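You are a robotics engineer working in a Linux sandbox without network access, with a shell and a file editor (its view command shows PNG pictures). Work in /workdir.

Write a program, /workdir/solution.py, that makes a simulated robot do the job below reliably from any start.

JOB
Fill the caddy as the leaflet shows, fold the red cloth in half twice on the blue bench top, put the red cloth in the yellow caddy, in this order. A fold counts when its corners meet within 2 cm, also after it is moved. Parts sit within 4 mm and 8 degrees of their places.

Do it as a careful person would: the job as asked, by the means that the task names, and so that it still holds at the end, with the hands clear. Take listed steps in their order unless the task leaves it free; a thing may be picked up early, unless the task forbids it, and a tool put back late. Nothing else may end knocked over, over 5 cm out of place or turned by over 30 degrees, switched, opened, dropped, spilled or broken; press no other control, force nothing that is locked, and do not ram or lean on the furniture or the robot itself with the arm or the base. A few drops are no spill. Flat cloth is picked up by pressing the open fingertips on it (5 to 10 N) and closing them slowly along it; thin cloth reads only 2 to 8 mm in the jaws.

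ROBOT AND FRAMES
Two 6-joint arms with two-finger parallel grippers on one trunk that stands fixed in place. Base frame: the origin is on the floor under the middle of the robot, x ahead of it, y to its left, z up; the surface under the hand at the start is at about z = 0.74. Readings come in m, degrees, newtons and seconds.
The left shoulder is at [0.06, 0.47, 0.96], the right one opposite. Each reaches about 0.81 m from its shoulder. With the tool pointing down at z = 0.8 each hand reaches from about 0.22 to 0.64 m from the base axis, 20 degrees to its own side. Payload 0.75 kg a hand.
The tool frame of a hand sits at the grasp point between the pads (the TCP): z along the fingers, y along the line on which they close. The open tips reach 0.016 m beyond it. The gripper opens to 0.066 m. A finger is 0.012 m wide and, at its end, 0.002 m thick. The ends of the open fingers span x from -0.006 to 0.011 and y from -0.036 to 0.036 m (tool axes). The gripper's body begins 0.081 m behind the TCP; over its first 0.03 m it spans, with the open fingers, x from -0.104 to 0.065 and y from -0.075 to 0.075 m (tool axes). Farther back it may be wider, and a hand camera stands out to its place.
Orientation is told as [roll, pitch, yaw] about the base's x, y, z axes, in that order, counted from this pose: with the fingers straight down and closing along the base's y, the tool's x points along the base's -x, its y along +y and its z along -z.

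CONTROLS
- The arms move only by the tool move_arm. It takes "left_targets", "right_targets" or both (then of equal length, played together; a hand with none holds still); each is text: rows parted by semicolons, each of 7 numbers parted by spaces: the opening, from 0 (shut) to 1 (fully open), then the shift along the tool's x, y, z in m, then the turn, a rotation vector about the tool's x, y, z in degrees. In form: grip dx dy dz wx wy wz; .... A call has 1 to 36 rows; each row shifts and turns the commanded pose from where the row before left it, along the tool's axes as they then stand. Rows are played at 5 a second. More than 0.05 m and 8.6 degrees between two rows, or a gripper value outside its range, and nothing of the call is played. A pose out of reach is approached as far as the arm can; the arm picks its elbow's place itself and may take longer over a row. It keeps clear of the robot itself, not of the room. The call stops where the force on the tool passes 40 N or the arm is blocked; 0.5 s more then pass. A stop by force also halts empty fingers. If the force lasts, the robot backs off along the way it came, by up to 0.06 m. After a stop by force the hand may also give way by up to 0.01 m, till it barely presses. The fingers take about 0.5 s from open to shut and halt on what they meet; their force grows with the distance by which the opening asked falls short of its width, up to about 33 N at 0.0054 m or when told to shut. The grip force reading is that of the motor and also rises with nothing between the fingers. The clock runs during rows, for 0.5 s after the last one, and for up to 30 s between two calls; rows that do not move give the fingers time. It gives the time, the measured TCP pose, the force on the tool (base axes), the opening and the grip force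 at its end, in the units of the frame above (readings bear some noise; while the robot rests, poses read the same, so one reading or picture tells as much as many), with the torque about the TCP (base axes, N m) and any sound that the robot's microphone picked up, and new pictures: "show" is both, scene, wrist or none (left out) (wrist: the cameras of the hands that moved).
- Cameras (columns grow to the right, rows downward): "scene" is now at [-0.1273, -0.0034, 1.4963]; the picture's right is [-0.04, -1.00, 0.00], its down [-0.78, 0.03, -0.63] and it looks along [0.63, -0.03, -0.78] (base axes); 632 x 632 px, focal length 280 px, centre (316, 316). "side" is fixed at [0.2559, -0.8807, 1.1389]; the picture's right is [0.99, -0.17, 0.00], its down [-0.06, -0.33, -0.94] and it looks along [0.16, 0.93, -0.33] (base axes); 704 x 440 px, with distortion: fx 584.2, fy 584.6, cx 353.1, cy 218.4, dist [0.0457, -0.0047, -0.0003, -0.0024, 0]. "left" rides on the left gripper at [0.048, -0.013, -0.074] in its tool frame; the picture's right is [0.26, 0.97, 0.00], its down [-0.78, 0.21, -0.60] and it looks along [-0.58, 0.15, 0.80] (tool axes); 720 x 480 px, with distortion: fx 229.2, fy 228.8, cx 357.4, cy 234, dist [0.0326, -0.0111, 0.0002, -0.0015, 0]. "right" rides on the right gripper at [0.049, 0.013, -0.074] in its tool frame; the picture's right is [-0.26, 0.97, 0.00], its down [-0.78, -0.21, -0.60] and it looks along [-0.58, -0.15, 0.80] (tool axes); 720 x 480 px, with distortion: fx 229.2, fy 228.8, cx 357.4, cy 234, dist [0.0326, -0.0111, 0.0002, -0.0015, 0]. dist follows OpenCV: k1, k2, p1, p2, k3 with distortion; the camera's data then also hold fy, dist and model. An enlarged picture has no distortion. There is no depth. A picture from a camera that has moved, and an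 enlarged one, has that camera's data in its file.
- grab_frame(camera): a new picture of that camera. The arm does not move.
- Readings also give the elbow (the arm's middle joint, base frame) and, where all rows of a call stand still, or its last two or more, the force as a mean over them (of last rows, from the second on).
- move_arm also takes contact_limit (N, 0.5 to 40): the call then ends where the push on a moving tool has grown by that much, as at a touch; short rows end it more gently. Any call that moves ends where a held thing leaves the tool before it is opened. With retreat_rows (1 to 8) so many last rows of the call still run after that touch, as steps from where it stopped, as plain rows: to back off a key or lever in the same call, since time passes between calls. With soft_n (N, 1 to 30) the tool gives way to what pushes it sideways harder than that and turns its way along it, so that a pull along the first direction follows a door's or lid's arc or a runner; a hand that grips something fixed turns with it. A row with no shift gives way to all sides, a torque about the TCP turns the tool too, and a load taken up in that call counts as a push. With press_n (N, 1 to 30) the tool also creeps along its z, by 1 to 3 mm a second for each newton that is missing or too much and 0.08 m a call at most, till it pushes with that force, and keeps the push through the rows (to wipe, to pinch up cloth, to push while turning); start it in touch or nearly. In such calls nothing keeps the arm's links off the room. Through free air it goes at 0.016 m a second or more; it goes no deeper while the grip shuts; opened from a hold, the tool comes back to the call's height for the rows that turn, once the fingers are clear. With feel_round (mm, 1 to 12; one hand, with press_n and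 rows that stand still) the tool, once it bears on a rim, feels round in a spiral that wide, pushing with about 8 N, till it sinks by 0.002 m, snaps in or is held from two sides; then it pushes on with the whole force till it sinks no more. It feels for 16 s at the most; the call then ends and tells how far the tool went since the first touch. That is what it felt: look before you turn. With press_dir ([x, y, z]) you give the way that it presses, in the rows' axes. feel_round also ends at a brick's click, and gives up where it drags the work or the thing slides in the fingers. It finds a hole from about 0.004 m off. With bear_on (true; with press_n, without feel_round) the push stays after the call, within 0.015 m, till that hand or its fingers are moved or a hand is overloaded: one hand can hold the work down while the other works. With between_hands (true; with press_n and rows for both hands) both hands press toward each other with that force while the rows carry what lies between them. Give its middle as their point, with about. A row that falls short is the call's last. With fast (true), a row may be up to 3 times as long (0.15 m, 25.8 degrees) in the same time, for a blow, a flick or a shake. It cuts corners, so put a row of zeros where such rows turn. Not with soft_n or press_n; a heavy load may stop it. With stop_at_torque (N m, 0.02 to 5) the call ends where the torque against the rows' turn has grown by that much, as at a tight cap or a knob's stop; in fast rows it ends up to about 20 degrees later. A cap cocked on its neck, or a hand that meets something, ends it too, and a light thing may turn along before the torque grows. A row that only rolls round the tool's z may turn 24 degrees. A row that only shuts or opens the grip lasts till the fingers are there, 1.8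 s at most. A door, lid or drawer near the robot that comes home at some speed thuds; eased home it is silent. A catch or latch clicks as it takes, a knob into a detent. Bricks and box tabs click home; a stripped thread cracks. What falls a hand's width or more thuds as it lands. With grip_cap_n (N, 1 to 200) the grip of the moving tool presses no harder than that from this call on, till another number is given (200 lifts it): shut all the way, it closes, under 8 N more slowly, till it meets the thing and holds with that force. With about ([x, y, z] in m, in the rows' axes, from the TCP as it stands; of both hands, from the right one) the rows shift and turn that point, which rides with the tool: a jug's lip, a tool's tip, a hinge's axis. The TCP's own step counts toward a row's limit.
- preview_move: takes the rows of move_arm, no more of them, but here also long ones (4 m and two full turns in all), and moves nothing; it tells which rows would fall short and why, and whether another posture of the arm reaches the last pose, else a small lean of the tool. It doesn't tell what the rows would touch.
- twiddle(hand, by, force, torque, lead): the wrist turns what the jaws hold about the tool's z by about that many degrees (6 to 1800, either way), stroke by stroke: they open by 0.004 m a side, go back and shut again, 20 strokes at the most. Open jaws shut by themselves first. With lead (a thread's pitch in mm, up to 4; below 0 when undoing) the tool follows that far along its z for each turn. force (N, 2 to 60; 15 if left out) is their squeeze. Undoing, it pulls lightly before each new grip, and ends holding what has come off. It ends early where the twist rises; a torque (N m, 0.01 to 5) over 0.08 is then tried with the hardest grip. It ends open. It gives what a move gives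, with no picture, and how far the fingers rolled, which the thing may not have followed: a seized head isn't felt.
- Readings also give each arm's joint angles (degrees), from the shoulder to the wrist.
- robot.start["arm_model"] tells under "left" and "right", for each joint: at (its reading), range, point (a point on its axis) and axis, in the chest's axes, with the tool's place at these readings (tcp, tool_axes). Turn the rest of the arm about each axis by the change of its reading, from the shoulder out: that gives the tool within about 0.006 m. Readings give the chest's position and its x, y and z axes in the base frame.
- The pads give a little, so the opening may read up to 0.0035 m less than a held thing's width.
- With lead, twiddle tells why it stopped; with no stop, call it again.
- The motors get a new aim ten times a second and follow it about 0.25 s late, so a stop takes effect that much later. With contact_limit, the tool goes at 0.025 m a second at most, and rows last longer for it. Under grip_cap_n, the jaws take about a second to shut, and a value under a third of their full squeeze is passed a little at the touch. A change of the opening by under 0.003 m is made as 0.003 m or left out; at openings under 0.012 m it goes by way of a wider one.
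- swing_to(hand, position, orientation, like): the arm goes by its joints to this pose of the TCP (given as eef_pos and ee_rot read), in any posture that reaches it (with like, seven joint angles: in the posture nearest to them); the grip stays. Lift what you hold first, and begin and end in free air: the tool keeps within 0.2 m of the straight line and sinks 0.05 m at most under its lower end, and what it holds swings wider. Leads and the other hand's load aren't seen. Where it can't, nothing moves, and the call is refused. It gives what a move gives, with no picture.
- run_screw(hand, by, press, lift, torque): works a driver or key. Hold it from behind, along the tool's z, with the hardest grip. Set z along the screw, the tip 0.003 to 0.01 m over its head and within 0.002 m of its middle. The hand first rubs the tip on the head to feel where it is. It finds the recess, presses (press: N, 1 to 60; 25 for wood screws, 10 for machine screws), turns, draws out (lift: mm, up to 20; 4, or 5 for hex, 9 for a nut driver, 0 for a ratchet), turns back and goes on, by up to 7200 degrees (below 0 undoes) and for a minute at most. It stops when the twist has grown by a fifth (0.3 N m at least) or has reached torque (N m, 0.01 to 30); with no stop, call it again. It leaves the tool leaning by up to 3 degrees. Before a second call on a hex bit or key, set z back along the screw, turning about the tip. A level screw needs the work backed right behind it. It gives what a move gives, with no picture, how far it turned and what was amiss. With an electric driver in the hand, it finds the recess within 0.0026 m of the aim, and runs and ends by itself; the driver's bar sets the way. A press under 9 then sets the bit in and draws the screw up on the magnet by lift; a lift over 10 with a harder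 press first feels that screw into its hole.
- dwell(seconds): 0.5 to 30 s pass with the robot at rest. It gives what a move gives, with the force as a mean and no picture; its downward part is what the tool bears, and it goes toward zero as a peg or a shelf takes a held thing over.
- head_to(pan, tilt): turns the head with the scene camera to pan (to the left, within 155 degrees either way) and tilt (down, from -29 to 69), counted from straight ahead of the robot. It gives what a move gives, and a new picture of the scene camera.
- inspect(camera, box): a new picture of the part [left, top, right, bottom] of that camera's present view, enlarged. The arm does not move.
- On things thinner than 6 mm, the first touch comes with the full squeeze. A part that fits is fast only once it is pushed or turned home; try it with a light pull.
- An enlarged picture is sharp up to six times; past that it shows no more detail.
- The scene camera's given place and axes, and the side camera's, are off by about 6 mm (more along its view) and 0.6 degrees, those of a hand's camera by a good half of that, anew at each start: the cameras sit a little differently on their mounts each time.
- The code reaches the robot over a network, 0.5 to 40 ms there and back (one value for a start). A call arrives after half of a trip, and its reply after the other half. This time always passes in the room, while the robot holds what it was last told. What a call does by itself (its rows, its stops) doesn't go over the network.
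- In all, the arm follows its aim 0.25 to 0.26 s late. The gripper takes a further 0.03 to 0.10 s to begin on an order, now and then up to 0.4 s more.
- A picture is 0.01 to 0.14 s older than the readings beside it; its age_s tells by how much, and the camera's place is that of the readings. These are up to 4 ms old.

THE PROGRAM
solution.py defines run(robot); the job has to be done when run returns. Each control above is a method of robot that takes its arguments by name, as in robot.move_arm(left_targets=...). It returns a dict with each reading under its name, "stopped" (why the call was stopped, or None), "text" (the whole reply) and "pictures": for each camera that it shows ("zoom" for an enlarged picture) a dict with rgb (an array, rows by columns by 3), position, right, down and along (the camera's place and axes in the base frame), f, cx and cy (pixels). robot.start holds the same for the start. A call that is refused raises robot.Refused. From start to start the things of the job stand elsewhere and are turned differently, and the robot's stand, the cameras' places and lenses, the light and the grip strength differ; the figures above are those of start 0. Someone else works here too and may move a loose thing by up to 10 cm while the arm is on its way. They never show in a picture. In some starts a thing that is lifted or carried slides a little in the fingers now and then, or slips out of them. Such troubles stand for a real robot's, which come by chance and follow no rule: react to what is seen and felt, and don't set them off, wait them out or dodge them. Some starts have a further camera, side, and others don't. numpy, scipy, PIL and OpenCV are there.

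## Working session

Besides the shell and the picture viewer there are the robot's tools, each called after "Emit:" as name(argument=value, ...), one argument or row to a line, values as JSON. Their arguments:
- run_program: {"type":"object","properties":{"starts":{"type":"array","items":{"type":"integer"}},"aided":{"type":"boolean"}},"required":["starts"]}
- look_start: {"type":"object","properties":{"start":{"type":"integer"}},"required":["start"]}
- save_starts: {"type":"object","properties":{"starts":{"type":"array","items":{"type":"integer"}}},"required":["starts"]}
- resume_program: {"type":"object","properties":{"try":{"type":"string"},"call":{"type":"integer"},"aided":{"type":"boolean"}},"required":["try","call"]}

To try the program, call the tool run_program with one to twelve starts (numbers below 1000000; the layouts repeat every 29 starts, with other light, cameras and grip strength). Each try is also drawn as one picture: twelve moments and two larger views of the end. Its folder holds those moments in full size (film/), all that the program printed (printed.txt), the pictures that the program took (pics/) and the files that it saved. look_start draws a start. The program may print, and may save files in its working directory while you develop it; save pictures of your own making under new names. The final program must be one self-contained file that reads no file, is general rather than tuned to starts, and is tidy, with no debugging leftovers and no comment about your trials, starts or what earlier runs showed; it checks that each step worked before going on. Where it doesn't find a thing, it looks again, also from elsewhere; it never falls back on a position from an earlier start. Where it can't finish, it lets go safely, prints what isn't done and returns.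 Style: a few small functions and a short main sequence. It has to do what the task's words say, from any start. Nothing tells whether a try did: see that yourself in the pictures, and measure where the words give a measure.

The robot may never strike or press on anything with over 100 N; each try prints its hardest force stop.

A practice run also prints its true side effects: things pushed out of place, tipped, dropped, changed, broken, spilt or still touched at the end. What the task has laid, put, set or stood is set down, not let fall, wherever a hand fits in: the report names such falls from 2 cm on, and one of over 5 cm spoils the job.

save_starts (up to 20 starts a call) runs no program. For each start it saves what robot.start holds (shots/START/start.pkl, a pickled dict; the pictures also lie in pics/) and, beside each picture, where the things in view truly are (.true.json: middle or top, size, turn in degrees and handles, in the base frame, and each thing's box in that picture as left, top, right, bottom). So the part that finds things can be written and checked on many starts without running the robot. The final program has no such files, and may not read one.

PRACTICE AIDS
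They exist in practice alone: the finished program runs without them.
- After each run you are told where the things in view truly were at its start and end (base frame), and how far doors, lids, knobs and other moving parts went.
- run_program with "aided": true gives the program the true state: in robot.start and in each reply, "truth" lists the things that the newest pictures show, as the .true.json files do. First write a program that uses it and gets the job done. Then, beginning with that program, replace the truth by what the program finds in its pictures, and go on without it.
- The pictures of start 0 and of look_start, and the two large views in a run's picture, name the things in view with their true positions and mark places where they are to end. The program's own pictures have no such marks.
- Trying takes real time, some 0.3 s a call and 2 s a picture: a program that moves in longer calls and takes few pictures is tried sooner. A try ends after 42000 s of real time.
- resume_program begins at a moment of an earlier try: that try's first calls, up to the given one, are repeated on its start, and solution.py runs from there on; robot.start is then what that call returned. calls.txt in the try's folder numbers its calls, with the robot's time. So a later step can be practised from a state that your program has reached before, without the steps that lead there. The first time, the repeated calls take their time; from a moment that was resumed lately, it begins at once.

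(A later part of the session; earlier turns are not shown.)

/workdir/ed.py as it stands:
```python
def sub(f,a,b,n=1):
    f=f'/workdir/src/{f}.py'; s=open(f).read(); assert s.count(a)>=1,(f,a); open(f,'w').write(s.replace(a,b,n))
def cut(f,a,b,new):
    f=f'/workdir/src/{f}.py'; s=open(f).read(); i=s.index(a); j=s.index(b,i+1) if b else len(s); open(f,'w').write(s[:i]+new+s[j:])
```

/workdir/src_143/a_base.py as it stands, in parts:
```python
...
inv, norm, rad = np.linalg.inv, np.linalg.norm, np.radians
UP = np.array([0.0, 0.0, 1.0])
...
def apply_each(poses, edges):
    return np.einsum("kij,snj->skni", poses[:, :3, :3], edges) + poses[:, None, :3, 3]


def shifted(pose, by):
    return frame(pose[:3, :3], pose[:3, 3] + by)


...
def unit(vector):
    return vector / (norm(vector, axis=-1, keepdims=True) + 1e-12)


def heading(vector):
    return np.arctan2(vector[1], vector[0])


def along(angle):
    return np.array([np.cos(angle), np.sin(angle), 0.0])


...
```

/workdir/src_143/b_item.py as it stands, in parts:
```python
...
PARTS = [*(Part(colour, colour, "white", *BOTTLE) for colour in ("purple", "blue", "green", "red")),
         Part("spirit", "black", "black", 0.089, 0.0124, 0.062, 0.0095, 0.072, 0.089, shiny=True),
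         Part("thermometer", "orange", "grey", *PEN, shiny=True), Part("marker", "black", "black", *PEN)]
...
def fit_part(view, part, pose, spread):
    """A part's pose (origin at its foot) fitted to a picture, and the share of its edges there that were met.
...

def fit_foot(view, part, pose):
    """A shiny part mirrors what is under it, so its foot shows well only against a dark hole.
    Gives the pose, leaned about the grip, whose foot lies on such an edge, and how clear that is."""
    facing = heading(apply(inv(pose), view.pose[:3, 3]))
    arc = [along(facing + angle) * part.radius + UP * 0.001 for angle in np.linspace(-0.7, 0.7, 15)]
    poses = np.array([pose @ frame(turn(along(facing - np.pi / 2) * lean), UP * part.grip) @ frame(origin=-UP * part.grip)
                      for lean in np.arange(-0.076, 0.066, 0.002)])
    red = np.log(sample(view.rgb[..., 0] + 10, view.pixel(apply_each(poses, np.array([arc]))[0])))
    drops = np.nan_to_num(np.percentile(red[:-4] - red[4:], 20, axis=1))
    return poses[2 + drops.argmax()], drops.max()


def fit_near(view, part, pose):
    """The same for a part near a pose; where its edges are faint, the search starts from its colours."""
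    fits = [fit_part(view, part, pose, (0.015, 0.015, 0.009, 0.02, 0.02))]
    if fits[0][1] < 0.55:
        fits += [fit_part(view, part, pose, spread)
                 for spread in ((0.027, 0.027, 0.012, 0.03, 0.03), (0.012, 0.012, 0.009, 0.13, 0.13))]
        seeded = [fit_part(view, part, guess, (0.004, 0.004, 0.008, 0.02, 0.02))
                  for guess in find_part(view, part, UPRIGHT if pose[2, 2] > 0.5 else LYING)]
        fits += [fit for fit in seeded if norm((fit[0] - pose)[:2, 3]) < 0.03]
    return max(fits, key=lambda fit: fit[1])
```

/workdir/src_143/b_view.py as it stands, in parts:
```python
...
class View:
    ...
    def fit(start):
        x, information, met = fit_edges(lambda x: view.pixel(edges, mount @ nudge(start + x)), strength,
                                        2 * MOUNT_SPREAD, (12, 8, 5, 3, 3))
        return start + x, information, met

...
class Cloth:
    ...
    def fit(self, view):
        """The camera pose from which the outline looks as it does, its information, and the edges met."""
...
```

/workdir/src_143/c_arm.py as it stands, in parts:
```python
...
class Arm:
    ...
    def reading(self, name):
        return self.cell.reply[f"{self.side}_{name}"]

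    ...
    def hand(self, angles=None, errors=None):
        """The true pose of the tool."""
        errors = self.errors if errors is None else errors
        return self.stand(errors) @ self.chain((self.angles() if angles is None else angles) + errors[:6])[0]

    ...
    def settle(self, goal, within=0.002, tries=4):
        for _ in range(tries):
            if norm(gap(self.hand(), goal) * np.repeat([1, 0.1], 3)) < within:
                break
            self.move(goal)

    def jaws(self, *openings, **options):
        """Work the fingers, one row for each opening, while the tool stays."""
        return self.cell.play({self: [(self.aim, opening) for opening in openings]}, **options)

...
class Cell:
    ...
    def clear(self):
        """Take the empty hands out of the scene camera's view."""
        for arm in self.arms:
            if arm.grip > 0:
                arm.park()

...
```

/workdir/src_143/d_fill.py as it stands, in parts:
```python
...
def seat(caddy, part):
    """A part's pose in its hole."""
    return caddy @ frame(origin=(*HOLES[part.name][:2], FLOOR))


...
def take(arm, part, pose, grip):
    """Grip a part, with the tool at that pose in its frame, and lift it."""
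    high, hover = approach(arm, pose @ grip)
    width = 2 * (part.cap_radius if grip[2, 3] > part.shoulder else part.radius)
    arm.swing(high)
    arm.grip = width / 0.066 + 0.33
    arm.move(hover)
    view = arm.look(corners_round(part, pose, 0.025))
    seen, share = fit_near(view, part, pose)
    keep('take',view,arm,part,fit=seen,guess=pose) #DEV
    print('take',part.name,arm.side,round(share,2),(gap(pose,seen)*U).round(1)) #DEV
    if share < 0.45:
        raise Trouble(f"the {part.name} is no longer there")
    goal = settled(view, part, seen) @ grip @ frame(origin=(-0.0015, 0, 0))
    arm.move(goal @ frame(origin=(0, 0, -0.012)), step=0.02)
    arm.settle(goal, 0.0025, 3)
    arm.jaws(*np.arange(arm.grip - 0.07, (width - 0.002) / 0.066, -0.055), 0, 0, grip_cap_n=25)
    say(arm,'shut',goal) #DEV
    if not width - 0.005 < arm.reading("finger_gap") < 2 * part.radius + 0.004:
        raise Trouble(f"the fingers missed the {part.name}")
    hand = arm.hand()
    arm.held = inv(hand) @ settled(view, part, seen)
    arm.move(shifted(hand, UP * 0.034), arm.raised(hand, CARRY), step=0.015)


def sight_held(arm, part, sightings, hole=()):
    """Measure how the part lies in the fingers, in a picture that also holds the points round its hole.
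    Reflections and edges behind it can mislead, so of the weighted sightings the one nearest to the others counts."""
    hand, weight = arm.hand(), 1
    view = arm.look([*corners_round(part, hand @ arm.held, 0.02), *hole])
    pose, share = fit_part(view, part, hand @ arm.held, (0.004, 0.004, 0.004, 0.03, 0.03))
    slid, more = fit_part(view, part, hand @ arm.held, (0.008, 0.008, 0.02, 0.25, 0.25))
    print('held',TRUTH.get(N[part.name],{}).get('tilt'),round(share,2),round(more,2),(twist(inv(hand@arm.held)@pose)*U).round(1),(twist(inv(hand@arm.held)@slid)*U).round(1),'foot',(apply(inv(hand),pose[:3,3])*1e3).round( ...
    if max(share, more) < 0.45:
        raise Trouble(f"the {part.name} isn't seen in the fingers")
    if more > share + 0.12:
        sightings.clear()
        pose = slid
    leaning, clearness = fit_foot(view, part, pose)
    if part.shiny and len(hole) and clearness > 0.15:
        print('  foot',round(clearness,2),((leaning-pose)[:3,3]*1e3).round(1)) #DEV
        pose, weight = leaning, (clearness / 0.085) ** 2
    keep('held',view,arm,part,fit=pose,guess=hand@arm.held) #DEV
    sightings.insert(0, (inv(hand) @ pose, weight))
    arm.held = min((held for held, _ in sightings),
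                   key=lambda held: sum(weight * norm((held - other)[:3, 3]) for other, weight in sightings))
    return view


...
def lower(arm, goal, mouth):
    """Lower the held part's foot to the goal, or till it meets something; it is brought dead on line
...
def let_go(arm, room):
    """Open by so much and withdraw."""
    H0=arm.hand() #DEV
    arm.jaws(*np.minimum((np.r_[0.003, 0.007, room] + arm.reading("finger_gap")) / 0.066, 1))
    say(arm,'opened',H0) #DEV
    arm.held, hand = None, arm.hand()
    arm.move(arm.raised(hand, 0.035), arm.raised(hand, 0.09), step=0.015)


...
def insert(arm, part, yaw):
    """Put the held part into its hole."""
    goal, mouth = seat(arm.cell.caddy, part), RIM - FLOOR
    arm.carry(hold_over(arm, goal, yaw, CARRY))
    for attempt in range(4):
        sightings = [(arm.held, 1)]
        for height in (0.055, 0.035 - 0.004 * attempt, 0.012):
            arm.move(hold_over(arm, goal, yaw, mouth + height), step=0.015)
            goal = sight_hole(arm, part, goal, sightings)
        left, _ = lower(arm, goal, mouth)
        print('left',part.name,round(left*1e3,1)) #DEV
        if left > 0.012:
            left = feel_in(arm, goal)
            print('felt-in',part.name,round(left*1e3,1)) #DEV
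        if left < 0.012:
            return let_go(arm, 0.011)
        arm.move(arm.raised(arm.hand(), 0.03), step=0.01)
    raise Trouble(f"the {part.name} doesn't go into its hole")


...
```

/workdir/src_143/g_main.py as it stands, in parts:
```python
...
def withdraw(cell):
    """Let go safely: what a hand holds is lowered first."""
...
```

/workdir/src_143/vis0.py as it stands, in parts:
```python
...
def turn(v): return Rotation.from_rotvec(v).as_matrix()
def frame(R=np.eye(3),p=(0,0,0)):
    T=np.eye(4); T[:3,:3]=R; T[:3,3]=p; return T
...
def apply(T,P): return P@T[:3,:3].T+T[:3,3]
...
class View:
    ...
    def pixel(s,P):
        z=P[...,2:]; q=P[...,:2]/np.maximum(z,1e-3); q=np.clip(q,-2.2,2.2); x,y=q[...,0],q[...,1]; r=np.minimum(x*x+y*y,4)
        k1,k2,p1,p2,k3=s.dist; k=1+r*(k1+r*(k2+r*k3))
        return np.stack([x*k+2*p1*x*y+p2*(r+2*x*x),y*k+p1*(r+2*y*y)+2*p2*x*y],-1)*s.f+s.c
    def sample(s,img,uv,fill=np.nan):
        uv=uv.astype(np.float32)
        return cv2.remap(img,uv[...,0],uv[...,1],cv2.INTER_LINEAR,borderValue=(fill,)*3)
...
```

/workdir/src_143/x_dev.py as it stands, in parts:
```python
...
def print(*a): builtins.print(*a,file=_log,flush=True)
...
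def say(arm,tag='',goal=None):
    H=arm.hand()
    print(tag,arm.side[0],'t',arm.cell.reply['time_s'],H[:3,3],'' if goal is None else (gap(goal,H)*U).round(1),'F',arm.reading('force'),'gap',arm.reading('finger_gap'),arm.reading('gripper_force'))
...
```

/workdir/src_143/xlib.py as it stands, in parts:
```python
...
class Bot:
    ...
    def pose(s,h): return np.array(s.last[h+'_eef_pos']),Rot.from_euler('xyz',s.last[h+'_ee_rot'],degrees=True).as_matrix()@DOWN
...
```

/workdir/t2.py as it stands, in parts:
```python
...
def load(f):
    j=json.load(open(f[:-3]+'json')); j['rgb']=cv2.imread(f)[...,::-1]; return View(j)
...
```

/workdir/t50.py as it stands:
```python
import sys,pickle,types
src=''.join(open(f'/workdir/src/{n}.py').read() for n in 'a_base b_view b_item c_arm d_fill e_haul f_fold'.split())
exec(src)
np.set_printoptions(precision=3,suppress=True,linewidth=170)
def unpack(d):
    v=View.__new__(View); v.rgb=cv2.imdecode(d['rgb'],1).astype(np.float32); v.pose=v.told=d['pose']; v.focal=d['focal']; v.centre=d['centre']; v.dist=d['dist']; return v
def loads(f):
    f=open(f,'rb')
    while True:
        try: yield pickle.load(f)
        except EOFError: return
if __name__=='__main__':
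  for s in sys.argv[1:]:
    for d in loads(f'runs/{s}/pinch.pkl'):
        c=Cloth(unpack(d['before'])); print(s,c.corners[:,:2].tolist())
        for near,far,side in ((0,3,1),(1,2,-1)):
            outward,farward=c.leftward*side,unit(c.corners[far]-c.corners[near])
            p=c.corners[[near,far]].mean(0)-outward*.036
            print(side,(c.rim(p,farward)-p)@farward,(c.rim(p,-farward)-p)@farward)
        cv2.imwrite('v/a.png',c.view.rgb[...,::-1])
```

```bash
cd /workdir && grep -A60 'loc spirit' runs/144_start292/log.txt | grep -v '^  low' | cut -c1-170 | head -16; echo; grep -A90 'loc thermo' runs/144_start289/log.txt | cut -c1-170 | head -42; cat > t92.py <<'E'
from t50 import *
import glob
from scipy.signal import find_peaks
O=[]
for f in sorted(glob.glob('runs/1[3-4]*/d.pkl')):
    if f[5:8] not in '134 136 137 138 144': continue
    seqs=[]
    for i,d in enumerate(loads(f)):
        if d['tag']=='take': seqs.append([])
        if d['tag']!='held' or d['k'] not in ('spirit','thermometer'): continue
        part=[p for p in PARTS if p.name==d['k']][0]
        if norm((d['fit']-seat(d['caddy'],part))[:2,3])<.02: seqs[-1].append(d)
    O+=[(f.split('/')[1],s[:3],len(s)) for s in seqs if len(s)>=3]
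pickle.dump(O,open('t92.pkl','wb')); print(len(O))
E
python3 t92.py
```

```text
loc spirit [ 0.244 -0.018  0.741] (array([-1.7, -1.2,  0.2]), 138, 0)
plan right [ 0.409 -0.195  0.745] [ 0. 70. 40.] 
take spirit right 0.72 [ 1.1 -1.4 -2.7  1.3 -1.4 -0. ]
shut r t 206.2 [ 0.244 -0.021  0.825] [-0.3 -1.  -2.3  0.2  0.5  0.3] F [0.8, 1.7, 5.8] gap 0.0177 22.5
held 1 0.63 0.59 [ 1.4  3.2 -2.   1.6 -0.7  0. ] [  4.6  14.7 -15.   14.5  -4.7   0.1] foot [-3.  -0.9 88.6] cap [-0.4  0.  -0.3]
  foot 0.19 [5.6 3.1 0.4]
hole 152 [-0.9  3.4  1.5 -0.7 -0.2  0.1] [-0.  -0.3 -1.4]
held 6 0.61 0.6 [-2.5 -3.7  0.8 -2.   1.5  0. ] [-3.6 -7.5 -5.7 -7.6  3.2  0. ] foot [-4.9 -1.  87.9] cap [ 0.3  0.  -0.9]
  foot 0.31 [ 4.1  2.2 -0.1]
hole 119 [ 0.3 -0.4  0.3  0.2 -0.   0.2] [-0.3 -0.3  1. ]
held 7 0.59 0.58 [ 0.  -2.5  0.6 -1.3 -0.3 -0. ] [ 7.7  8.9  6.8  8.5 -6.7 -0.1] foot [-7.  -2.8 87.1] cap [ 1.   0.3 -1.5]
  foot 0.26 [ 1.9  1.1 -0. ]
hole 111 [-0.   0.1  0.4  0.2 -0.   0.1] [ 0.3 -0.3 -0. ]
left spirit 27.6
TEXT 243.8 the right tool went since the first touch: [-0.0041, -0.0027, -0.0016]
felt-in spirit 26.1

loc thermometer [ 0.588 -0.178  0.745] (array([ 0.3, -0.1,  0.1]), -171, 0)
plan right [ 0.485 -0.459  0.745] [10. 30.  0.] 
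take thermometer right 0.7 [ 1.4  1.6  6.2  0.4 -1.   0. ]
shut r t 225.1 [ 0.589 -0.175  0.862] [ 0.4  0.8 -2.7  0.1  0.   0.3] F [-13.4, -8.9, -0.5] gap 0.0144 23.5
held 1 0.74 0.6 [ 2.9  1.3 -2.  -0.  -0.8  0. ] [12.2  4.2 -0.2  1.7 -6.  -0. ] foot [ 18.8  -1.  112. ] cap [ 0.3 -0.  -0.5]
hole 114 [ 1.1 -3.9  1.3  0.8  0.4 -0. ] [ 0.8  0.4 -0.7]
held 1 0.67 0.41 [ 0.4  0.1  0.4  0.2 -0.4  0. ] [-13.   -6.7  -0.3  -3.9   7.5  -0. ] foot [ 18.3  -1.1 111.6] cap [ 0.6  0.  -1. ]
hole 102 [ 0.1 -2.5  0.4  0.6  0.2 -0.1] [-0.1 -0.4  0.6]
held 1 0.66 0.47 [ 0.3 -0.1 -0.2 -0.2 -0.  -0. ] [17.6  8.7 -1.2  3.6 -7.4  0.1] foot [ 18.7  -1.3 112.3] cap [-0.   0.1 -0.2]
  foot 0.61 [-0.2  0.   0. ]
hole 94 [ 1.4  0.6  0.3 -0.4  0.4 -0.2] [-0.5  1.2  0.1]
  low [-0.5  1.1 35.9] 0.002 0.0 [3.0, 0.2, 4.5]
  low [ 0.   0.5 33.7] 0.002 0.0 [0.0, 0.8, 4.0]
  low [ 0.6 -0.1 32.6] 0.002 1.0 [2.5, 0.9, 4.8]
  low [-0.4 -0.4 32.2] 0 0.5 [1.7, 1.1, 2.5]
  low [ 0.1  0.1 30.6] 0.002 0.8 [3.1, -1.1, 5.1]
  low [-0.6  0.6 28.4] 0.002 0.6 [3.0, -0.4, 4.2]
  low [-0.3  0.4 26.2] 0.002 0.2 [2.4, 1.0, 4.5]
  low [-0.8 -0.3 23.6] 0.002 0.0 [-0.8, 0.1, 2.2]
  low [-0.2 -0.3 19.1] 0.005 0.5 [2.9, 1.0, 4.3]
  low [ 0.3 -0.3 14.6] 0.005 1.0 [3.1, 1.5, 4.4]
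  low [-0.2 -0.2  8.1] 0.005 0.0 [3.4, 0.5, 4.4]
  low [ 0.4 -0.2  3.3] 0.005 0.3 [3.3, 0.1, 5.2]
  low [ 0.8 -0.4  1.7] 0.0033394721695458873 1.9 [2.3, 0.2, 6.5]
  low [ 2.2 -0.6  1.6] 0.0016572163874021273 3.3 [1.6, 0.4, 7.5]
  low [ 2.8 -0.7  1.6] 0.0016258553247228136 4.5 [2.9, -0.4, 11.1]
left thermometer 1.6
opened r t 248.4 [ 0.486 -0.457  0.856] [-1.3  0.  -4.5 -0.   0.3  0. ] F [2.5, -0.3, 3.9] gap 0.0257 0.0
over 187 0.8
seated thermometer 0.22 (array([0.4, 0.2, 0.5]), 41, 0)
cand thermometer 0.003 0.62 [ 0.487 -0.462  0.743] [0.002 0.002 1.   ]
loc thermometer [ 0.487 -0.461  0.743] (array([ 3.2, -1.9, -2. ]), -141, 0)
plan right [ 0.485 -0.459  0.745] [ 0. 10. 10.] 
take thermometer right 0.69 [-3.2  2.5  7.2 -0.1 -0.5  0. ]
shut r t 274.5 [ 0.484 -0.461  0.862] [-0.2 -2.2 -2.2 -0.2 -0.2  0.2] F [3.5, 0.4, 6.2] gap 0.0148 23.4
held 1 0.76 0.51 [ 2.2  0.3 -1.8  1.3 -0.6  0. ] [-10.2  -0.1  -4.2   1.    7.1  -0.1] foot [ -1.    2.6 113.6] cap [ 0.3 -0.3 -0.3]
hole 124 [-3.8 -0.6 -1.   0.1 -0.7 -0.1] [0.5 0.4 0.4]
held 1 0.74 0.74 [-0.6 -0.   0.8 -0.   0.2  0. ] [-0.4 -0.1  0.  -0.   0.2 -0. ] foot [ -0.4   2.7 112.8] cap [ 0.6 -0.2 -1.1]
  foot 0.49 [-0.2  0.   0. ]
hole 107 [-3.2 -1.7 -1.4  0.3 -0.7 -0. ] [-0.2 -0.   0.5]
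held 1 0.68 0.49 [ 0.2 -0.1 -0.  -0.1 -0.1  0. ] [-3.3  0.5 -5.6  0.4  4.   0. ] foot [ -0.4   2.6 112.8] cap [ 0.6 -0.2 -1.1]
  foot 0.72 [-0.2  0.   0. ]
120
```

```bash
cd /workdir && cat > t93.py <<'E'
from t50 import *
from scipy.signal import find_peaks
O=pickle.load(open('t92.pkl','rb')); P={p.name:p for p in PARTS}
def prof(view,part,pose):
    facing = heading(apply(inv(pose), view.pose[:3, 3]))
    arc = [along(facing + angle) * part.radius + UP * 0.001 for angle in np.linspace(-0.7, 0.7, 15)]
    poses = np.array([pose @ frame(turn(along(facing - np.pi / 2) * lean), UP * part.grip) @ frame(origin=-UP * part.grip)
                      for lean in np.arange(-0.076, 0.066, 0.002)])
    px=view.pixel(apply_each(poses, np.array([arc]))[0])
    rgb=sample(view.rgb,px); red=np.log(rgb[...,0]+10)
    drops = np.nan_to_num(np.percentile(red[:-4] - red[4:], 20, axis=1))
    return poses[2:-2],drops,np.nanmedian(rgb[:-4],1),np.nanmedian(rgb[4:],1)
for k in ('thermometer','spirit'):
  for n,s,L in O:
    if s[0]['k']!=k: continue
    part=P[k]; prior=inv(s[0]['hand'])@s[0]['guess']; out=[]; odd=False
    for d in s:
        v=unpack(d); p0=d['hand']@prior
        # keep the fit's cap and sideways lean, with the prior's lean along the sight
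        poses,dr,a,b=prof(v,part,d['fit']); p=poses[norm((poses-p0)[:,:3,3],axis=1).argmin()]
        poses,dr,a,b=prof(v,part,p); u=unit((poses[-1]-poses[0])[:3,3])
        pk=find_peaks(np.r_[0,dr,0],height=.15,distance=6)[0]-1
        out.append(' '.join('%+.1f:%.2f/%d'%((poses[j]-p0)[:3,3]@u*1e3,dr[j],100*a[j][2]/a[j][0]) for j in pk))
        odd|=any(abs((poses[j]-p0)[:3,3]@u)>.0026 for j in pk)
    if odd: print(n.replace('_start','/'),k[:2],L,[d['truth'].get('tilt') for d in s],' | '.join(out))
E
python3 t93.py 2>/dev/null
```

```text
134/241 th 3 [2, 0, 1]  |  | -5.2:0.57/36
134/244 th 3 [1, 1, 1]  |  | -3.2:0.40/36
134/245 th 3 [1, 1, 0]  | -0.1:0.19/17 | -0.4:0.44/22 +4.1:0.15/6
134/246 th 3 [0, 1, 1] -5.5:0.23/41 |  | -5.4:0.94/26
134/247 th 3 [2, 1, 1]  |  | -4.1:0.42/37
134/248 th 3 [2, 1, 1] -3.2:0.20/57 | -2.9:0.21/22 | -3.0:0.63/24
136/251 th 3 [2, 1, 1]  |  | -5.4:0.63/41
136/254 th 3 [1, 0, 1]  | -3.1:0.32/38 +1.7:0.25/22 | -3.0:1.24/43
136/255 th 3 [1, 0, 1] +3.1:0.24/11 | -1.6:0.66/39 | -1.4:1.08/35
136/256 th 3 [0, 0, 1]  | -1.8:0.27/41 +3.7:0.15/17 | -1.5:0.57/39
136/258 th 12 [1, 0, 0]  |  | -2.7:0.52/34 -0.9:0.17/6
136/259 th 3 [1, 0, 0] +6.8:0.27/17 | -1.6:0.17/39 +3.0:0.32/15 | -1.5:0.82/31
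136/260 th 3 [1, 1, 1]  |  | -3.3:0.79/31
137/262 th 3 [1, 0, 0] -0.9:0.21/37 +4.1:0.26/20 | -1.1:0.36/36 +2.6:0.26/18 | -0.7:1.18/34
137/263 th 3 [1, 1, 0]  | -5.1:0.20/75 | -5.0:0.44/49
137/267 th 3 [0, 1, 1]  | -0.2:0.15/46 +4.4:0.22/17 | -0.1:0.95/56
137/268 th 3 [0, 1, 0] -4.1:0.20/34 |  | -3.7:0.88/29
137/269 th 3 [1, 1, 0] +3.3:0.16/13 | -1.5:0.98/40 | -1.9:0.40/31
137/270 th 3 [2, 0, 0]  |  | -4.3:0.49/31
137/273 th 12 [2, 1, 1]  |  | -3.4:0.34/37
138/258 th 3 [1, 0, 1] +5.2:0.15/8 |  | -2.9:0.20/25
138/266 th 6 [2, 0, 0]  |  | -6.5:0.41/43
138/273 th 3 [1, 1, 1]  |  | -3.3:0.45/52
138/275 th 3 [1, 1, 0] -2.8:0.36/57 |  | -2.8:0.74/25 +0.4:0.15/7
138/276 th 3 [2, 1, 2]  |  | -3.6:0.45/36
138/277 th 3 [1, 1, 1] -3.1:0.32/70 | -2.8:0.18/20 | -2.9:0.66/25
138/280 th 3 [1, 0, 1]  |  | -2.6:0.67/42
144/283 th 6 [1, 3, 3] +6.2:0.28/17 |  | -1.6:0.26/27 +5.5:0.28/18
144/284 th 3 [0, 1, 0] +6.6:0.21/12 | -1.7:0.33/31 +1.7:0.22/15 | -2.0:1.31/38
144/285 th 6 [0, 0, 1] +6.4:0.21/19 | -1.5:0.16/53 +1.7:0.27/18 | -1.5:0.22/40 +2.8:0.32/18
144/288 th 11 [1, 1, 2] +6.8:0.20/23 | -1.9:0.30/33 +3.8:0.32/12 | -2.0:0.29/31 +3.7:0.39/16
144/289 th 3 [1, 1, 1]  | +4.6:0.18/9 | -3.2:0.61/29
144/289 th 3 [1, 1, 1] +5.8:0.22/13 | -1.3:0.49/34 | -1.3:0.73/29
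144/289 th 9 [1, 2, 3] +4.1:0.18/16 | +4.7:0.24/13 | +4.1:0.23/10
144/292 th 3 [1, 1, 1]  |  | -4.0:0.54/51
134/247 sp 3 [1, 0, 0]  | +0.3:0.28/21 +3.3:0.17/18 | +0.5:0.68/22
136/251 sp 3 [0, 0, 0]  | +3.7:0.16/24 | -0.6:0.36/27
136/252 sp 3 [1, 0, 1]  | -0.5:0.29/20 +3.0:0.16/24 | -0.1:0.82/17
136/253 sp 3 [0, 0, 0]  | -0.5:0.18/21 +5.2:0.17/19 | -0.2:0.53/21
136/254 sp 3 [2, 1, 1]  | +4.1:0.20/19 | -1.4:0.53/27 -0.0:0.15/19
136/255 sp 3 [1, 0, 0] -0.6:0.21/21 +3.3:0.17/19 | -0.7:0.58/22 | -0.3:1.10/16
136/259 sp 3 [1, 0, 1]  | -0.1:0.20/22 +3.5:0.20/21 | +0.2:0.41/15
137/270 sp 3 [1, 0, 1]  |  | -0.1:0.27/19 +2.6:0.18/14
137/273 sp 3 [0, 0, 1] +4.6:0.21/18 | -0.3:0.20/21 +2.7:0.23/20 | +0.1:0.85/17
138/276 sp 3 [0, 0, 3]  | -0.6:0.15/21 +4.2:0.21/21 | +4.3:0.20/18
138/280 sp 3 [1, 0, 2]  | +4.0:0.16/18 | -0.1:0.15/16
144/292 sp 12 [1, 6, 7] -10.1:0.31/98 | -10.1:0.31/100 | -9.9:0.26/94
```

```bash
cd /workdir && cat > p9.py <<'E'
from ed import *
cut('b_item','def fit_foot','def fit_near','''def fit_foot(view, part, pose, foot):
    """A shiny part mirrors what is under it, so its foot shows well only against a dark hole; edges beyond the
    expected foot are shadows. Gives the pose, leaned about the grip, whose foot lies on such an edge, and how clear that is."""
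    facing = heading(apply(inv(pose), view.pose[:3, 3]))
    arc = [along(facing + angle) * part.radius + UP * 0.001 for angle in np.linspace(-0.7, 0.7, 15)]
    leans = np.arange(-0.066, 0.015, 0.002) + apply(inv(pose), foot) @ along(facing) / part.grip
    poses = np.array([pose @ frame(turn(along(facing - np.pi / 2) * lean), UP * part.grip) @ frame(origin=-UP * part.grip)
                      for lean in leans])
    red = np.log(sample(view.rgb[..., 0] + 10, view.pixel(apply_each(poses, np.array([arc]))[0])))
    drops = np.nan_to_num(np.percentile(red[:-4] - red[4:], 20, axis=1))
    return poses[2 + drops.argmax()], drops.max()


''')
sub('d_fill','''    slid, more = fit_part(view, part, hand @ arm.held, (0.008, 0.008, 0.02, 0.25, 0.25))
''','''    slid, more = max((fit_part(view, part, hand @ arm.held, (0.008, 0.008, 0.02, lean, lean)) for lean in (0.03, 0.25)),
                     key=lambda fit: fit[1])
''')
sub('d_fill','''        sightings.clear()
        pose = slid
    leaning, clearness = fit_foot(view, part, pose)
''','''        pose, sightings[:] = slid, [(inv(hand) @ slid, 0)]
    leaning, clearness = fit_foot(view, part, pose, (hand @ sightings[-1][0])[:3, 3])
''')
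sub('d_fill','''    H0=arm.hand() #DEV
    arm.jaws(*np.minimum((np.r_[0.003, 0.007, room] + arm.reading("finger_gap")) / 0.066, 1))
    say(arm,'opened',H0) #DEV
    arm.held, hand = None, arm.hand()
''','''    hand = arm.hand()
    arm.jaws(*np.minimum((np.r_[0.003, 0.007, room] + arm.reading("finger_gap")) / 0.066, 1))
    say(arm,'opened',hand) #DEV
    arm.held = None
    arm.settle(shifted(hand, UP * (arm.hand() - hand)[2, 3]), 0.003, 2)
''')
sub('d_fill','"""Open by so much and withdraw."""','"""Open by so much, undo any spring of the arm to the side, and withdraw."""')
sub('d_fill','''        if left > 0.012:
            left = feel_in''','''        if 0.008 < left < mouth - 0.006:
            left, _ = lower(arm, goal, mouth)
            print('again',part.name,round(left*1e3,1)) #DEV
        if left > 0.012:
            left = feel_in''')
E
python3 p9.py && cat > t94.py <<'E'
from t50 import *
import multiprocessing as mp
cv2.setNumThreads(1)
O=pickle.load(open('t92.pkl','rb')); P={p.name:p for p in PARTS}
def work(i):
    n,s,L=O[i]; part=P[s[0]['k']]; held=prior=inv(s[0]['hand'])@s[0]['guess']; sightings=[(held,1)]; out=[]
    for d in s:
        view=unpack(d); hand=d['hand']; weight=1; tag=''
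        pose, share = fit_part(view, part, hand @ held, (0.004, 0.004, 0.004, 0.03, 0.03))
        slid, more = max((fit_part(view, part, hand @ held, (0.008, 0.008, 0.02, lean, lean)) for lean in (0.03, 0.25)),key=lambda fit: fit[1])
        if more > share + 0.12: pose, sightings[:] = slid, [(inv(hand) @ slid, 0)]; tag='S'
        leaning, clearness = fit_foot(view, part, pose, (hand @ sightings[-1][0])[:3, 3])
        if clearness>.15: pose,weight=leaning,(clearness/.085)**2
        sightings.insert(0,(inv(hand)@pose,weight))
        held = min((held for held, _ in sightings),key=lambda held: sum(weight * norm((held - other)[:3, 3]) for other, weight in sightings))
        u=unit((view.pose-pose)[:3,3]*[1,1,0])
        out.append('%s%+.1f/%d'%(tag,(pose-hand@prior)[:3,3]@u*1e3,weight))
    return n,part.name[:2],round((hand@held-hand@prior)[:3,3]@u*1e3,1),out
if __name__=='__main__':
    with mp.Pool(2) as Q: R=Q.map(work,range(len(O)))
    pickle.dump(R,open('t94.pkl','wb'))
    for r in R:
        if r[2]>.8 or (r[1]=='sp' and r[2]<-1.3) or any('S' in o for o in r[3]): print(*r)
E
OMP_NUM_THREADS=1 OPENBLAS_NUM_THREADS=1 timeout 575 python3 t94.py 2>/dev/null
```

```text
134_start236 sp 1.9 ['+1.9/1', '+2.0/1', '+1.9/1']
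134_start242 sp 0.9 ['+0.4/7', '+0.5/31', '+0.9/74']
134_start245 sp 1.9 ['-1.0/1', '+1.9/1', '+1.9/1']
134_start247 th -4.2 ['-4.2/1', 'S-2.4/1', '-4.2/23']
136_start243 th -0.9 ['-1.0/1', '-0.9/6', 'S-0.9/4']
136_start254 sp -1.5 ['-1.7/1', '-1.6/1', '-1.5/37']
137_start261 sp 0.9 ['+0.9/1', '+0.9/19', '+0.9/36']
137_start272 sp -2.7 ['-2.7/1', '-4.2/1', '+0.7/1']
138_start258 sp -2.3 ['-2.4/1', '-2.3/1', '-2.3/1']
138_start258 th -2.7 ['-3.0/1', '-3.3/1', 'S-2.7/129']
138_start272 sp -3.4 ['-2.4/1', '-4.3/1', '-3.4/1']
138_start274 sp 0.9 ['+0.9/1', '+1.2/1', '+0.9/8']
138_start279 th 1.1 ['-1.9/1', '-1.5/1', '+1.1/6']
144_start281 sp -0.8 ['S-1.8/1', '-1.1/6', '-0.8/6']
144_start286 sp -1.4 ['-1.3/1', '-1.4/27', '-1.4/45']
144_start287 sp -2.1 ['-2.2/1', '-2.3/1', '-2.1/18']
144_start291 sp -1.4 ['-1.5/1', '-1.7/3', '-1.4/44']
144_start292 sp -0.7 ['S-0.8/1', '-0.7/1', '-0.9/1']
```

```bash
cd /workdir && cat > p10.py <<'E'
from ed import *
sub('b_item','''    leans = np.arange(-0.066, 0.015, 0.002) + apply(inv(pose), foot) @ along(facing) / part.grip
''','''    leans = np.arange(-33, 8) * 0.002
''')
sub('b_item','''                      for lean in leans])''','''                      for lean in leans + apply(inv(pose), foot) @ along(facing) / part.grip])''')
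sub('b_item','''    drops = np.nan_to_num(np.percentile(red[:-4] - red[4:], 20, axis=1))
''','''    drops = np.fmax(np.percentile(red[:-4] - red[4:], 20, axis=1), 0.15 * (leans[2:-2] == 0))
''')
sub('d_fill','''    leaning, clearness = fit_foot(view, part, pose, (hand @ sightings[-1][0])[:3, 3])
    if part.shiny and len(hole) and clearness > 0.15:
        print('  foot',round(clearness,2),((leaning-pose)[:3,3]*1e3).round(1)) #DEV
        pose, weight = leaning, (clearness / 0.085) ** 2
''','''    if part.shiny and len(hole):
        pose, clearness = fit_foot(view, part, pose, (hand @ sightings[-1][0])[:3, 3])
        print('  foot',round(clearness,2),(apply(inv(hand),pose[:3,3])*1e3).round(1)) #DEV
        weight = (clearness / 0.085) ** 2
''')
E
python3 p10.py; sed -i 's/if clearness>.15: pose,weight/pose,weight/' t94.py; OMP_NUM_THREADS=1 OPENBLAS_NUM_THREADS=1 timeout 575 python3 t94.py 2>/dev/null; grep -v '#DEV' src/f_fold.py
```

```text
134_start241 sp -1.4 ['+0.0/3', '-0.0/3', '-1.4/26']
134_start242 sp 0.9 ['+0.4/7', '+0.5/31', '+0.9/74']
134_start245 sp -3.1 ['-0.0/3', 'S-3.1/3', '-3.1/3']
136_start243 th -0.9 ['-0.1/3', '-0.9/6', 'S-0.9/4']
136_start254 sp -1.5 ['-0.1/3', '-0.0/3', '-1.5/40']
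137_start261 sp 0.9 ['+0.0/3', '+0.9/20', '+0.9/35']
138_start258 th -2.7 ['-0.0/3', '-0.0/3', 'S-2.7/132']
138_start266 th -6.5 ['-0.0/3', 'S-6.3/3', '-6.5/23']
138_start272 sp 1.0 ['-0.2/3', '+1.0/27', '+1.0/13']
138_start274 sp 0.9 ['-0.0/3', '-0.0/3', '+0.9/6']
138_start279 th 1.2 ['-0.1/3', '+0.0/3', '+1.2/13']
144_start281 sp -0.8 ['S-1.8/3', '-1.1/6', '-0.8/6']
144_start286 sp -1.4 ['+0.0/3', '-1.4/28', '-1.4/44']
144_start287 sp -2.1 ['+0.0/3', '-0.1/3', '-2.1/18']
144_start291 sp -1.4 ['-0.0/3', '-1.7/3', '-1.4/45']
144_start292 sp -0.5 ['S-0.8/3', '-0.6/3', '-0.5/3']
# ---------------------------------------------------------------- handling the cloth

EX, EY = np.eye(3)[:2]
CREASE = 0.023                      # how much cloth stands above the fingertips in a pinch
CLEARANCE = 0.0105                  # between the bench's edge and fingertips that grip what hangs over it


def box_round(points, margin):
    return list(itertools.product(*zip(np.min(points, 0) - margin, np.max(points, 0) + margin)))


def see_cloth(cell):
    """The cloth in an enlarged scene picture, with the arms aside."""
    cell.clear()
    view = cell.scene(box_round(Cloth(cell.turn_head(20)).outline, 0.04))
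    return Cloth(view)


def hover(arm, pose, cloth):
    """Go over a pose on the cloth, and measure the hand's place on the cloth's outline."""
    arm.swing(arm.eased(shifted(pose, UP * 0.13)))
    arm.jaws(1)
    view = arm.look()
    eye, information, met = cloth.fit(view)
    if met.sum() >= 25 and norm(gap(view.pose, eye)[:3]) < 0.025:
        arm.doubt[[12, 13], [12, 13]] += 0.003 ** 2
        arm.learn_eye(eye, information)
    elif not cloth.shows(view):
        raise Trouble("the cloth isn't where it was")


def align(arm, pose, cloth, point, *ways):
    """Look closely at the cloth's sides that lie these ways from a point on it, with the hand turned as in
    the pose, and correct the arm's place by them."""
    rims = np.array([cloth.rim(point, way) for way in ways])
    over = arm.eased(frame(pose[:3, :3], rims.mean(0) + UP * 0.06) @ frame(origin=(-0.035, 0, 0)) @ inv(TIP))
    arm.swing(arm.eased(shifted(over, UP * 0.07)))
    arm.jaws(0)
    arm.move(over)
    seen = Cloth(arm.look(box_round(rims, np.array([0.04, 0.04, 0]))))
    shift = sum(rim - seen.rim(rim - way * 0.022, way) for rim, way in zip(rims, ways))
    if norm(shift) > 0.02:
        raise Trouble("the cloth isn't where it was")
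    arm.errors = arm.errors + np.r_[np.zeros(12), shift, 0]
    arm.jaws(1)


def rise(arm):
    """Take the push off the bench and go up."""
    arm.cell.play({arm: [(shifted(arm.aim, UP * lift), arm.grip) for lift in (0.02, 0.04)]})
    arm.move(arm.eased(shifted(arm.hand(), UP * 0.1)))


def slide(arm, cloth, start, *goals):
    """Press the open fingertips on the cloth and slide it along the bench."""
    hover(arm, start, cloth)
    arm.press(start, 4)
    arm.move(*goals, step=0.015, press_n=7)
    rise(arm)


def clench(cell, arms):
    """Shut the fingers on cloth; where they halt with a weak grip, shut them anew."""
    cell.play({arm: [(arm.aim, 0)] for arm in arms}, grip_cap_n=200)
    for slack in (0.03, 0.05, 0.015, 0.08):
        weak = [arm for arm in arms if arm.reading("gripper_force") < 14]
        if weak:
            cell.play({arm: [(arm.aim, arm.reading("finger_gap") / 0.066 + slack), (arm.aim, 0)] for arm in weak})


def slip_out(arm, way):
    """Let go of cloth that lies on the lower finger: that one stays, then slides out along a way."""
    across = arm.hand()[:3, 1] * np.sign(arm.hand()[2, 1])
    arm.cell.play({arm: [(shifted(arm.aim, across * 0.033 * x), x) for x in (0.2, 0.3, 0.4)]})
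    hand = arm.hand()
    arm.move(*(arm.eased(shifted(hand, way * out + UP * up)) for out, up in ((0.035, 0.004), (0.055, 0.03), (0.06, 0.12))),
             step=0.015)


# ---------------------------------------------------------------- the first fold

def pinch_pose(arm, point, yaw, most):
    """The pose for a pinch that leans no more than the arm needs; None if that is more than `most` degrees."""
    poses = (tip_pose(point, yaw, tilt) for tilt in rad(np.arange(6, most, 2)))
    return next((pose for pose in poses if arm.stretch(pose) < 0.572), None)


def right_limit(cell):
    """The y to which the cloth is brought for the right hand, which has to stay clear of the filled caddy."""
    tall = max(seat(cell.caddy, part)[1, 3] for part in PARTS)
    return max(0.0, caddy_corners(cell.caddy)[:, 1].max() + 0.04, tall + 0.13)


def fold_place(cell, cloth):
    """Where the middle of the cloth is to lie, so that both hands reach it."""
    return np.array([np.clip(cloth.middle[0] - 0.02, 0.395, 0.41), right_limit(cell) + cloth.width / 2, BENCH + 0.001])


def draw_near(cell, cloth):
    """Slide the flat cloth by its right edge to where the right hand reaches it."""
    start = cloth.rim(cloth.middle, -cloth.leftward) + cloth.leftward * 0.03 - UP * 0.001
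    goal = fold_place(cell, cloth) - EY * (cloth.width / 2 - 0.03)
    slide(cell.left, cloth, tip_pose(start, heading(-cloth.leftward)), tip_pose(goal, -np.pi / 2))


def middle_poses(cell, cloth, most):
    """For each hand, its pose for a pinch at its end of the cloth's middle line; None if out of reach."""
    poses = {}
    for arm, near, far, side, inset in ((cell.left, 0, 3, 1, 0.0125), (cell.right, 1, 2, -1, 0.01)):
        outward, farward = cloth.leftward * side, unit(cloth.corners[far] - cloth.corners[near])
        point = cloth.corners[[near, far]].mean(0) - outward * 0.036
        point = (cloth.rim(point, farward) + cloth.rim(point, -farward)) / 2
        poses[arm] = pinch_pose(arm, cloth.rim(point, outward) - outward * inset - UP * 0.001, heading(-outward), most)
    return poses


def nip(cell, poses):
    """Press the open fingertips on the cloth and close them slowly along it."""
    light = {}
    for arm, pose in poses.items():
        arm.jaws(0.85, grip_cap_n=200)
        light[arm] = arm.press(pose, 8)
    cell.play({arm: [(shifted(arm.aim, -UP * 0.0002 * (i % 2)), x) for i, x in enumerate(np.linspace(0.785, 0.18, 10))]
               for arm in poses})
    cell.play({arm: [(light[arm], 0.18), (shifted(light[arm], UP * 0.0005), 0.18)] for arm in poses})
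    clench(cell, poses)


def pinched_evenly(cell, cloth, depth):
    """Whether both hands hold cloth, and have drawn the near corners in by about a finger's travel."""
    view = cell.scene(box_round(cloth.outline, 0.04))
    drawn = [(cloth.corner(near, view) - cloth.corners[3 - near]) @ cloth.ahead + depth for near in (0, 1)]
    return drawn[0] > 0.015 and max(drawn) < 0.034 and min(arm.reading("finger_gap") for arm in cell.arms) >= 0.0017


def unpinch(cell):
    """Open the fingers along the cloth, and go up."""
    cell.play({arm: [(shifted(arm.loaded(arm.aim, -UP * 6), UP * 0.0002 * (i % 2)), x)
                     for i, x in enumerate(np.linspace(0, 1, 12))] for arm in cell.arms})
    for arm in cell.arms:
        rise(arm)


def smoothed(cell, depth):
    """The cloth as it lies once a ridge, if there is one, has been drawn out by the far half."""
    cloth = see_cloth(cell)
    ridge = depth - cloth.sides.min()
    if ridge < 0.012:
        return cloth
    point = cloth.middle + cloth.ahead * 0.075 + cloth.leftward * 0.06 * np.sign(cloth.sides[1] - cloth.sides[0])
    arm, way = min(cell.arms, key=lambda arm: norm(point - arm.shoulder)), cloth.ahead * (ridge + 0.012)
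    goal = arm.eased(tip_pose(point + way, heading(way)))
    slide(arm, cloth, shifted(goal, -way), goal)
    return see_cloth(cell)


def lay_in_half(cell, cloth, poses):
    """Lift the cloth by its middle line, so that it hangs in two halves, and draw it over the bench toward the robot."""
    left, right = ((pose @ TIP)[:3, 3] for pose in poses.values())
    start = frame(turn(UP * heading(np.cross(left - right, UP))), (left + right) / 2)
    half = cloth.depth / 2
    hang, goal = half - CREASE, frame(origin=(0.335, *fold_place(cell, cloth)[1:]))
    rolls = {cell.left: rad(30), cell.right: rad(45)}

    def go(*stops):
        cell.move({arm: [arm.eased(line @ nudge([x, 0, z, 0, -rolls[arm] * roll, 0]) @ inv(start) @ poses[arm])
                         for line, x, z, roll in stops] for arm in poses}, step=0.02)

    for height in (0.02, half / 2, half + 0.02):
        go((start, 0, height, 0))
    for x, roll in ((0.085, 0), (0.145, 0.55), (0.2, 1)):
        go((goal, x, half + 0.02, roll))
    go(*((goal, x, hang * height, roll) for x, height, roll in
         ((0.2, 1.08, 1), (0.165, 0.94, 1), (0.125, 0.82, 0.8), (0.088, 0.63, 0.65), (0.054, 0.41, 0.5),
          (0.024, 0.2, 0.4), (0, 0.063, 0.33))))
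    cell.play({arm: [(arm.aim, 0.25), (arm.aim, 0.45)] for arm in poses})
    go((goal, -0.04, 0.012, 0.33), (goal, -0.045, 0.04, 0.33), (goal, -0.04, 0.13, 0.33))


def first_fold(cell, depth):
    """Fold the far half of the cloth, which is that deep, on the near half."""
    most = 23
    for _ in range(8):
        cloth = smoothed(cell, depth)
        poses = middle_poses(cell, cloth, most)
        if any(pose is None for pose in poses.values()):
            draw_near(cell, cloth)
            most += 10
            continue
        for arm, pose in poses.items():
            hover(arm, pose, cloth)
        nip(cell, poses)
        if pinched_evenly(cell, cloth, depth):
            return lay_in_half(cell, cloth, poses)
        unpinch(cell)
    raise Trouble("the fingers don't get hold of the cloth's middle")


# ---------------------------------------------------------------- gripping the cloth at the bench's edge

# Where and how the left hand grips: its x on the bench's edge and its yaw and roll; how far the cloth hangs over; the
# left and right corner of its open side, and how far ahead of that side the grip is; from where the lower finger comes in;
# the least thickness of all the layers.
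EdgeGrip = collections.namedtuple("EdgeGrip", "x yaw roll overhang corners inset outward least")
END_GRIP = EdgeGrip(0.39, 0, rad(-38), 0.034, (3, 2), -0.06, (0, 0.033, 0), 0.0018)
CORNER_GRIP = EdgeGrip(0.375, rad(45), rad(-57), 0.038, (0, 1), 0.028, (-0.052, 0.019, 0), 0.003)


class Brink:
    """The bench's left edge, over which the folded cloth is slid so that a finger gets under it."""

    def __init__(self, cell, grip):
        """Measure the cloth while it lies flat; find the edge, and feel for it with the hand turned as it will grip."""
        self.cell, self.arm, self.grip, cloth = cell, cell.left, grip, see_cloth(cell)
        self.axes = tip_pose(np.zeros(3), grip.yaw, 0, grip.roll)[:3, :3]
        left, right = map(cloth.corner, grip.corners)
        self.length = norm(left - right)
        self.offset = inv(self.anchor(cloth)) @ on_bench(left, heading(left - right) - np.pi / 2)
        xs, start = np.arange(grip.x - 0.06, grip.x + 0.1, 0.004), cloth.outline[:, 1].max()
        ys = find_brink(cell.scene(), xs, np.arange(start - 0.06, 1.1, 0.001)) + np.arange(-0.03, 0.03, 0.001)
        self.y = find_brink(cell.scene([(xs[0], ys[0], BENCH), (xs[-1], ys[-1], BENCH)]), xs, ys)
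        self.errors = self.feel()

    def anchor(self, cloth):
        """What hangs over droops, so the cloth's place is measured at its right corner."""
        return cloth.side_frame(self.grip.corners[1], self.length - 0.05)

    def feel(self):
        """Touch the bench's top and its side with shut fingers. Gives the arm's errors there."""
        arm, x = self.arm, self.grip.x
        top, side = (frame(self.axes, point - way * (np.abs(way @ self.axes[:, :2]) @ [0.006, 0.002])) @ inv(TIP)
                     for way, point in ((-UP, (x, self.y - 0.025, BENCH)), (-EY, (x, self.y, BENCH - 0.012))))
        arm.swing(arm.eased(shifted(top, UP * 0.1)))
        arm.jaws(0)
        arm.doubt[[13, 14], [13, 14]] += 0.005 ** 2
        self.cell.play({arm: [(arm.press(top, 4), 0)]})
        arm.move(shifted(top, UP * 0.02), shifted(side, EY * 0.021 + UP * 0.032), step=0.02)
        try:
            arm.move(shifted(side, EY * 0.021), step=0.01)
        except Trouble:
            arm.errors[13] -= 0.012     # the fingers have come down on the top
            raise
        self.cell.play({arm: [(shifted(arm.press(side, 2, -EY), EY * 0.012), 0)]})
        arm.move(arm.eased(shifted(side, EY * 0.012 + UP * 0.12)), step=0.02)
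        arm.jaws(1)
        return arm.errors

    def slide_out(self):
        """Slide the cloth till its left side hangs over. Gives the cloth and a frame at its left corner."""
        goal = on_bench((self.grip.x - self.grip.inset, self.y + self.grip.overhang))
        for slack in np.linspace(1, 1.8, 5):
            cloth = see_cloth(self.cell)
            corner = self.anchor(cloth) @ self.offset
            miss = gap(corner, goal)[[0, 1, 5]]
            if np.all(np.abs(miss) / (0.02, 0.004, rad(4)) < slack):
                return cloth, corner
            lead = self.grip.overhang + 0.03 if miss[1] > 0 else self.length - 0.04     # pushed cloth would buckle
            touch = tip_pose((apply(inv(corner), cloth.middle)[0], -lead, 0.003), -np.pi / 2)
            slide(self.arm, cloth, corner @ touch, shifted(goal @ touch, EY * 0.0025 * np.sign(miss[1])))
        raise Trouble("the cloth doesn't slide to the bench's edge")

    def tab(self, corner):
        """How much of the overhanging cloth comes between the fingers."""
        return apply(corner, EX * self.grip.inset)[1] - self.y - CLEARANCE

    def take(self, cloth, corner):
        """Grip all the overhanging layers from above and below. The lower finger rises as the jaws close,
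        and keeps off the bench while it could catch under its top."""
        arm, inset, outward = self.arm, self.grip.inset, corner[:3, :3] @ self.grip.outward
        shut = corner @ frame(self.axes, (inset, -self.tab(corner), 0)) @ inv(TIP)

        def opened(back, height, opening):
            lower = outward * back + UP * height + EY * np.interp(height, (-0.028, -0.02), (0.0045, 0))
            return shifted(shut, lower + shut[:3, 1] * np.sign(shut[2, 1]) * opening / 2)

        arm.errors, under = self.errors, 0.015 - 0.066 * abs(shut[2, 1])
        align(arm, shut, cloth, apply(corner, (inset, -self.grip.overhang - 0.025, 0.002)), -corner[:3, 0] * np.sign(inset))
        arm.move(arm.eased(opened(1, 0.03, 0.066)), arm.eased(opened(1, under, 0.066)), step=0.02)
        try:
            arm.move(opened(0, under, 0.066), step=0.015)
            arm.settle(opened(0, under, 0.066), 0.002, 2)
            stages = np.linspace((under, 0.066), (0.002, 0.016), 9)[1:]
            self.cell.play({arm: list(zip(arm.aims([opened(0, *stage) for stage in stages]), stages[:, 1] / 0.066))})
            clench(self.cell, [arm])
            if arm.reading("finger_gap") < self.grip.least:
                raise Trouble("the fingers haven't got all the layers of the cloth")
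        except Trouble:
            arm.grip = 1
            arm.move(opened(0, under, 0.066), *(arm.eased(opened(1, height, 0.066)) for height in (under, 0.03)), step=0.015)
            raise


# ---------------------------------------------------------------- the second fold

def second_fold(cell, brink):
    """Take the left end of the once folded cloth by its faces and lay it over on the right end."""
    arm, inset, length, (cloth, strip) = cell.left, brink.grip.inset, brink.length, brink.slide_out()
    radius = length / 2 - brink.tab(strip)

    def over(across, height, roll, drift=np.zeros(3)):
        point = (inset, -length / 2 - across * radius, height * radius)
        return arm.eased(shifted(strip @ tip_pose(point, 0, 0, rad(roll)), drift))

    def moved():
        return cloth.corner(1, cell.scene(box_round(cloth.corners[1:2], 0.05))) - cloth.corner(1)

    align(arm, over(1, 0, 45), cloth, apply(strip, (-0.035, 0.035 - length, 0.002)), strip[:3, 0], -strip[:3, 1])
    landing = arm.errors
    arm.move(shifted(arm.hand(), UP * 0.07))
    brink.take(cloth, strip)
    drawn_in = moved().clip(-0.004, 0.004)      # by the closing fingers
    offset = drawn_in * [-1, 2, 0] + [0.003, brink.y + 0.006 - arm.tip()[1], 0]
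    ascent = [over(-0.97, 0.08, -38), over(-0.88, 0.22, -38), over(-0.6, 0.42, -20), over(-0.3, 0.48, 5), over(0, 0.48, 30)]
    arm.move(*ascent, step=0.02)
    if arm.reading("finger_gap") < brink.grip.least:
        arm.move(*ascent[::-1], step=0.02)
        slip_out(arm, EY)
        raise Trouble("a layer of the cloth has slipped out of the fingers")
    arm.errors = landing
    arm.move(over(0.3, 0.44, 45), over(0.55, 0.38, 45), over(0.75, 0.3, 45), step=0.02)
    drift = moved()
    for across, height in ((0.88, 0.22), (0.96, 0.16), (1, 0.09), (1, 0.09)):
        arm.move(over(across, height, 45, drift + offset), step=0.015)
        drift += strip[:3, 1] * (strip[:3, 1] @ (moved() - drift))     # the lower half may be pulled along
    arm.settle(over(1, 0.09, 45, drift + offset), 0.002, 2)
    slip_out(arm, -strip[:3, 1])


# ---------------------------------------------------------------- putting the cloth in the caddy

def turn_cloth(cell):
    """Turn the twice folded cloth round on the spot, so that its open corner becomes the near left one."""
    cloth = see_cloth(cell)
    middle = cloth.middle + UP * 0.003
    slide(cell.left, cloth, tip_pose(middle, heading(cloth.leftward)),
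          *(tip_pose((0.42, *middle[1:]), yaw) for yaw in (0, -np.pi / 2)))


def lay_in(cell, brink, errors):
    """Lift the folded cloth by its open corner, let it hang, and lay it out in the bay, where the arm has these errors."""
    arm, (cloth, packet) = cell.left, brink.slide_out()
    size = np.array([cloth.depth, -brink.length, 0])
    brink.take(cloth, packet)
    held = inv(packet) @ arm.hand() @ TIP
    way, length = unit((size - held[:3, 3]) * [1, 1, 0]), norm((size - held[:3, 3])[:2]) - 0.008

    def over(corner, onward, height, lean=-29):
        axes = turn(np.cross(way, UP) * rad(lean)) @ held[:3, :3]
        return arm.eased(corner @ frame(axes, held[:3, 3] * [1, 1, 0] + (way * onward + UP * height) * length) @ inv(TIP))

    arm.move(*(over(packet, *stop) for stop in ((0, 0.05, 0), (0.085, 0.25, -5), (0.25, 0.55, -13), (0.47, 0.8, -20),
                                                 (0.68, 0.97, -26), (0.76, 1.2))), step=0.02)
    overview(cell)
    arm.errors = errors
    place = cell.caddy @ frame(origin=BAY + (0.009, -0.006, 0) - size / 2)
    arm.move(shifted(over(packet, 0.76, 1.55), -EY * 0.1), over(place, 0.3, 1.55), over(place, 0.8, 1.45),
             over(place, 0.82, 1.1))
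    arm.move(*(over(place, onward, height) for onward, height in
               ((0.8, 0.98), (0.72, 0.9), (0.55, 0.72), (0.33, 0.5), (0.13, 0.27), (0, 0.07))), step=0.015)
    slip_out(arm, -place[:3, :3] @ way)
```

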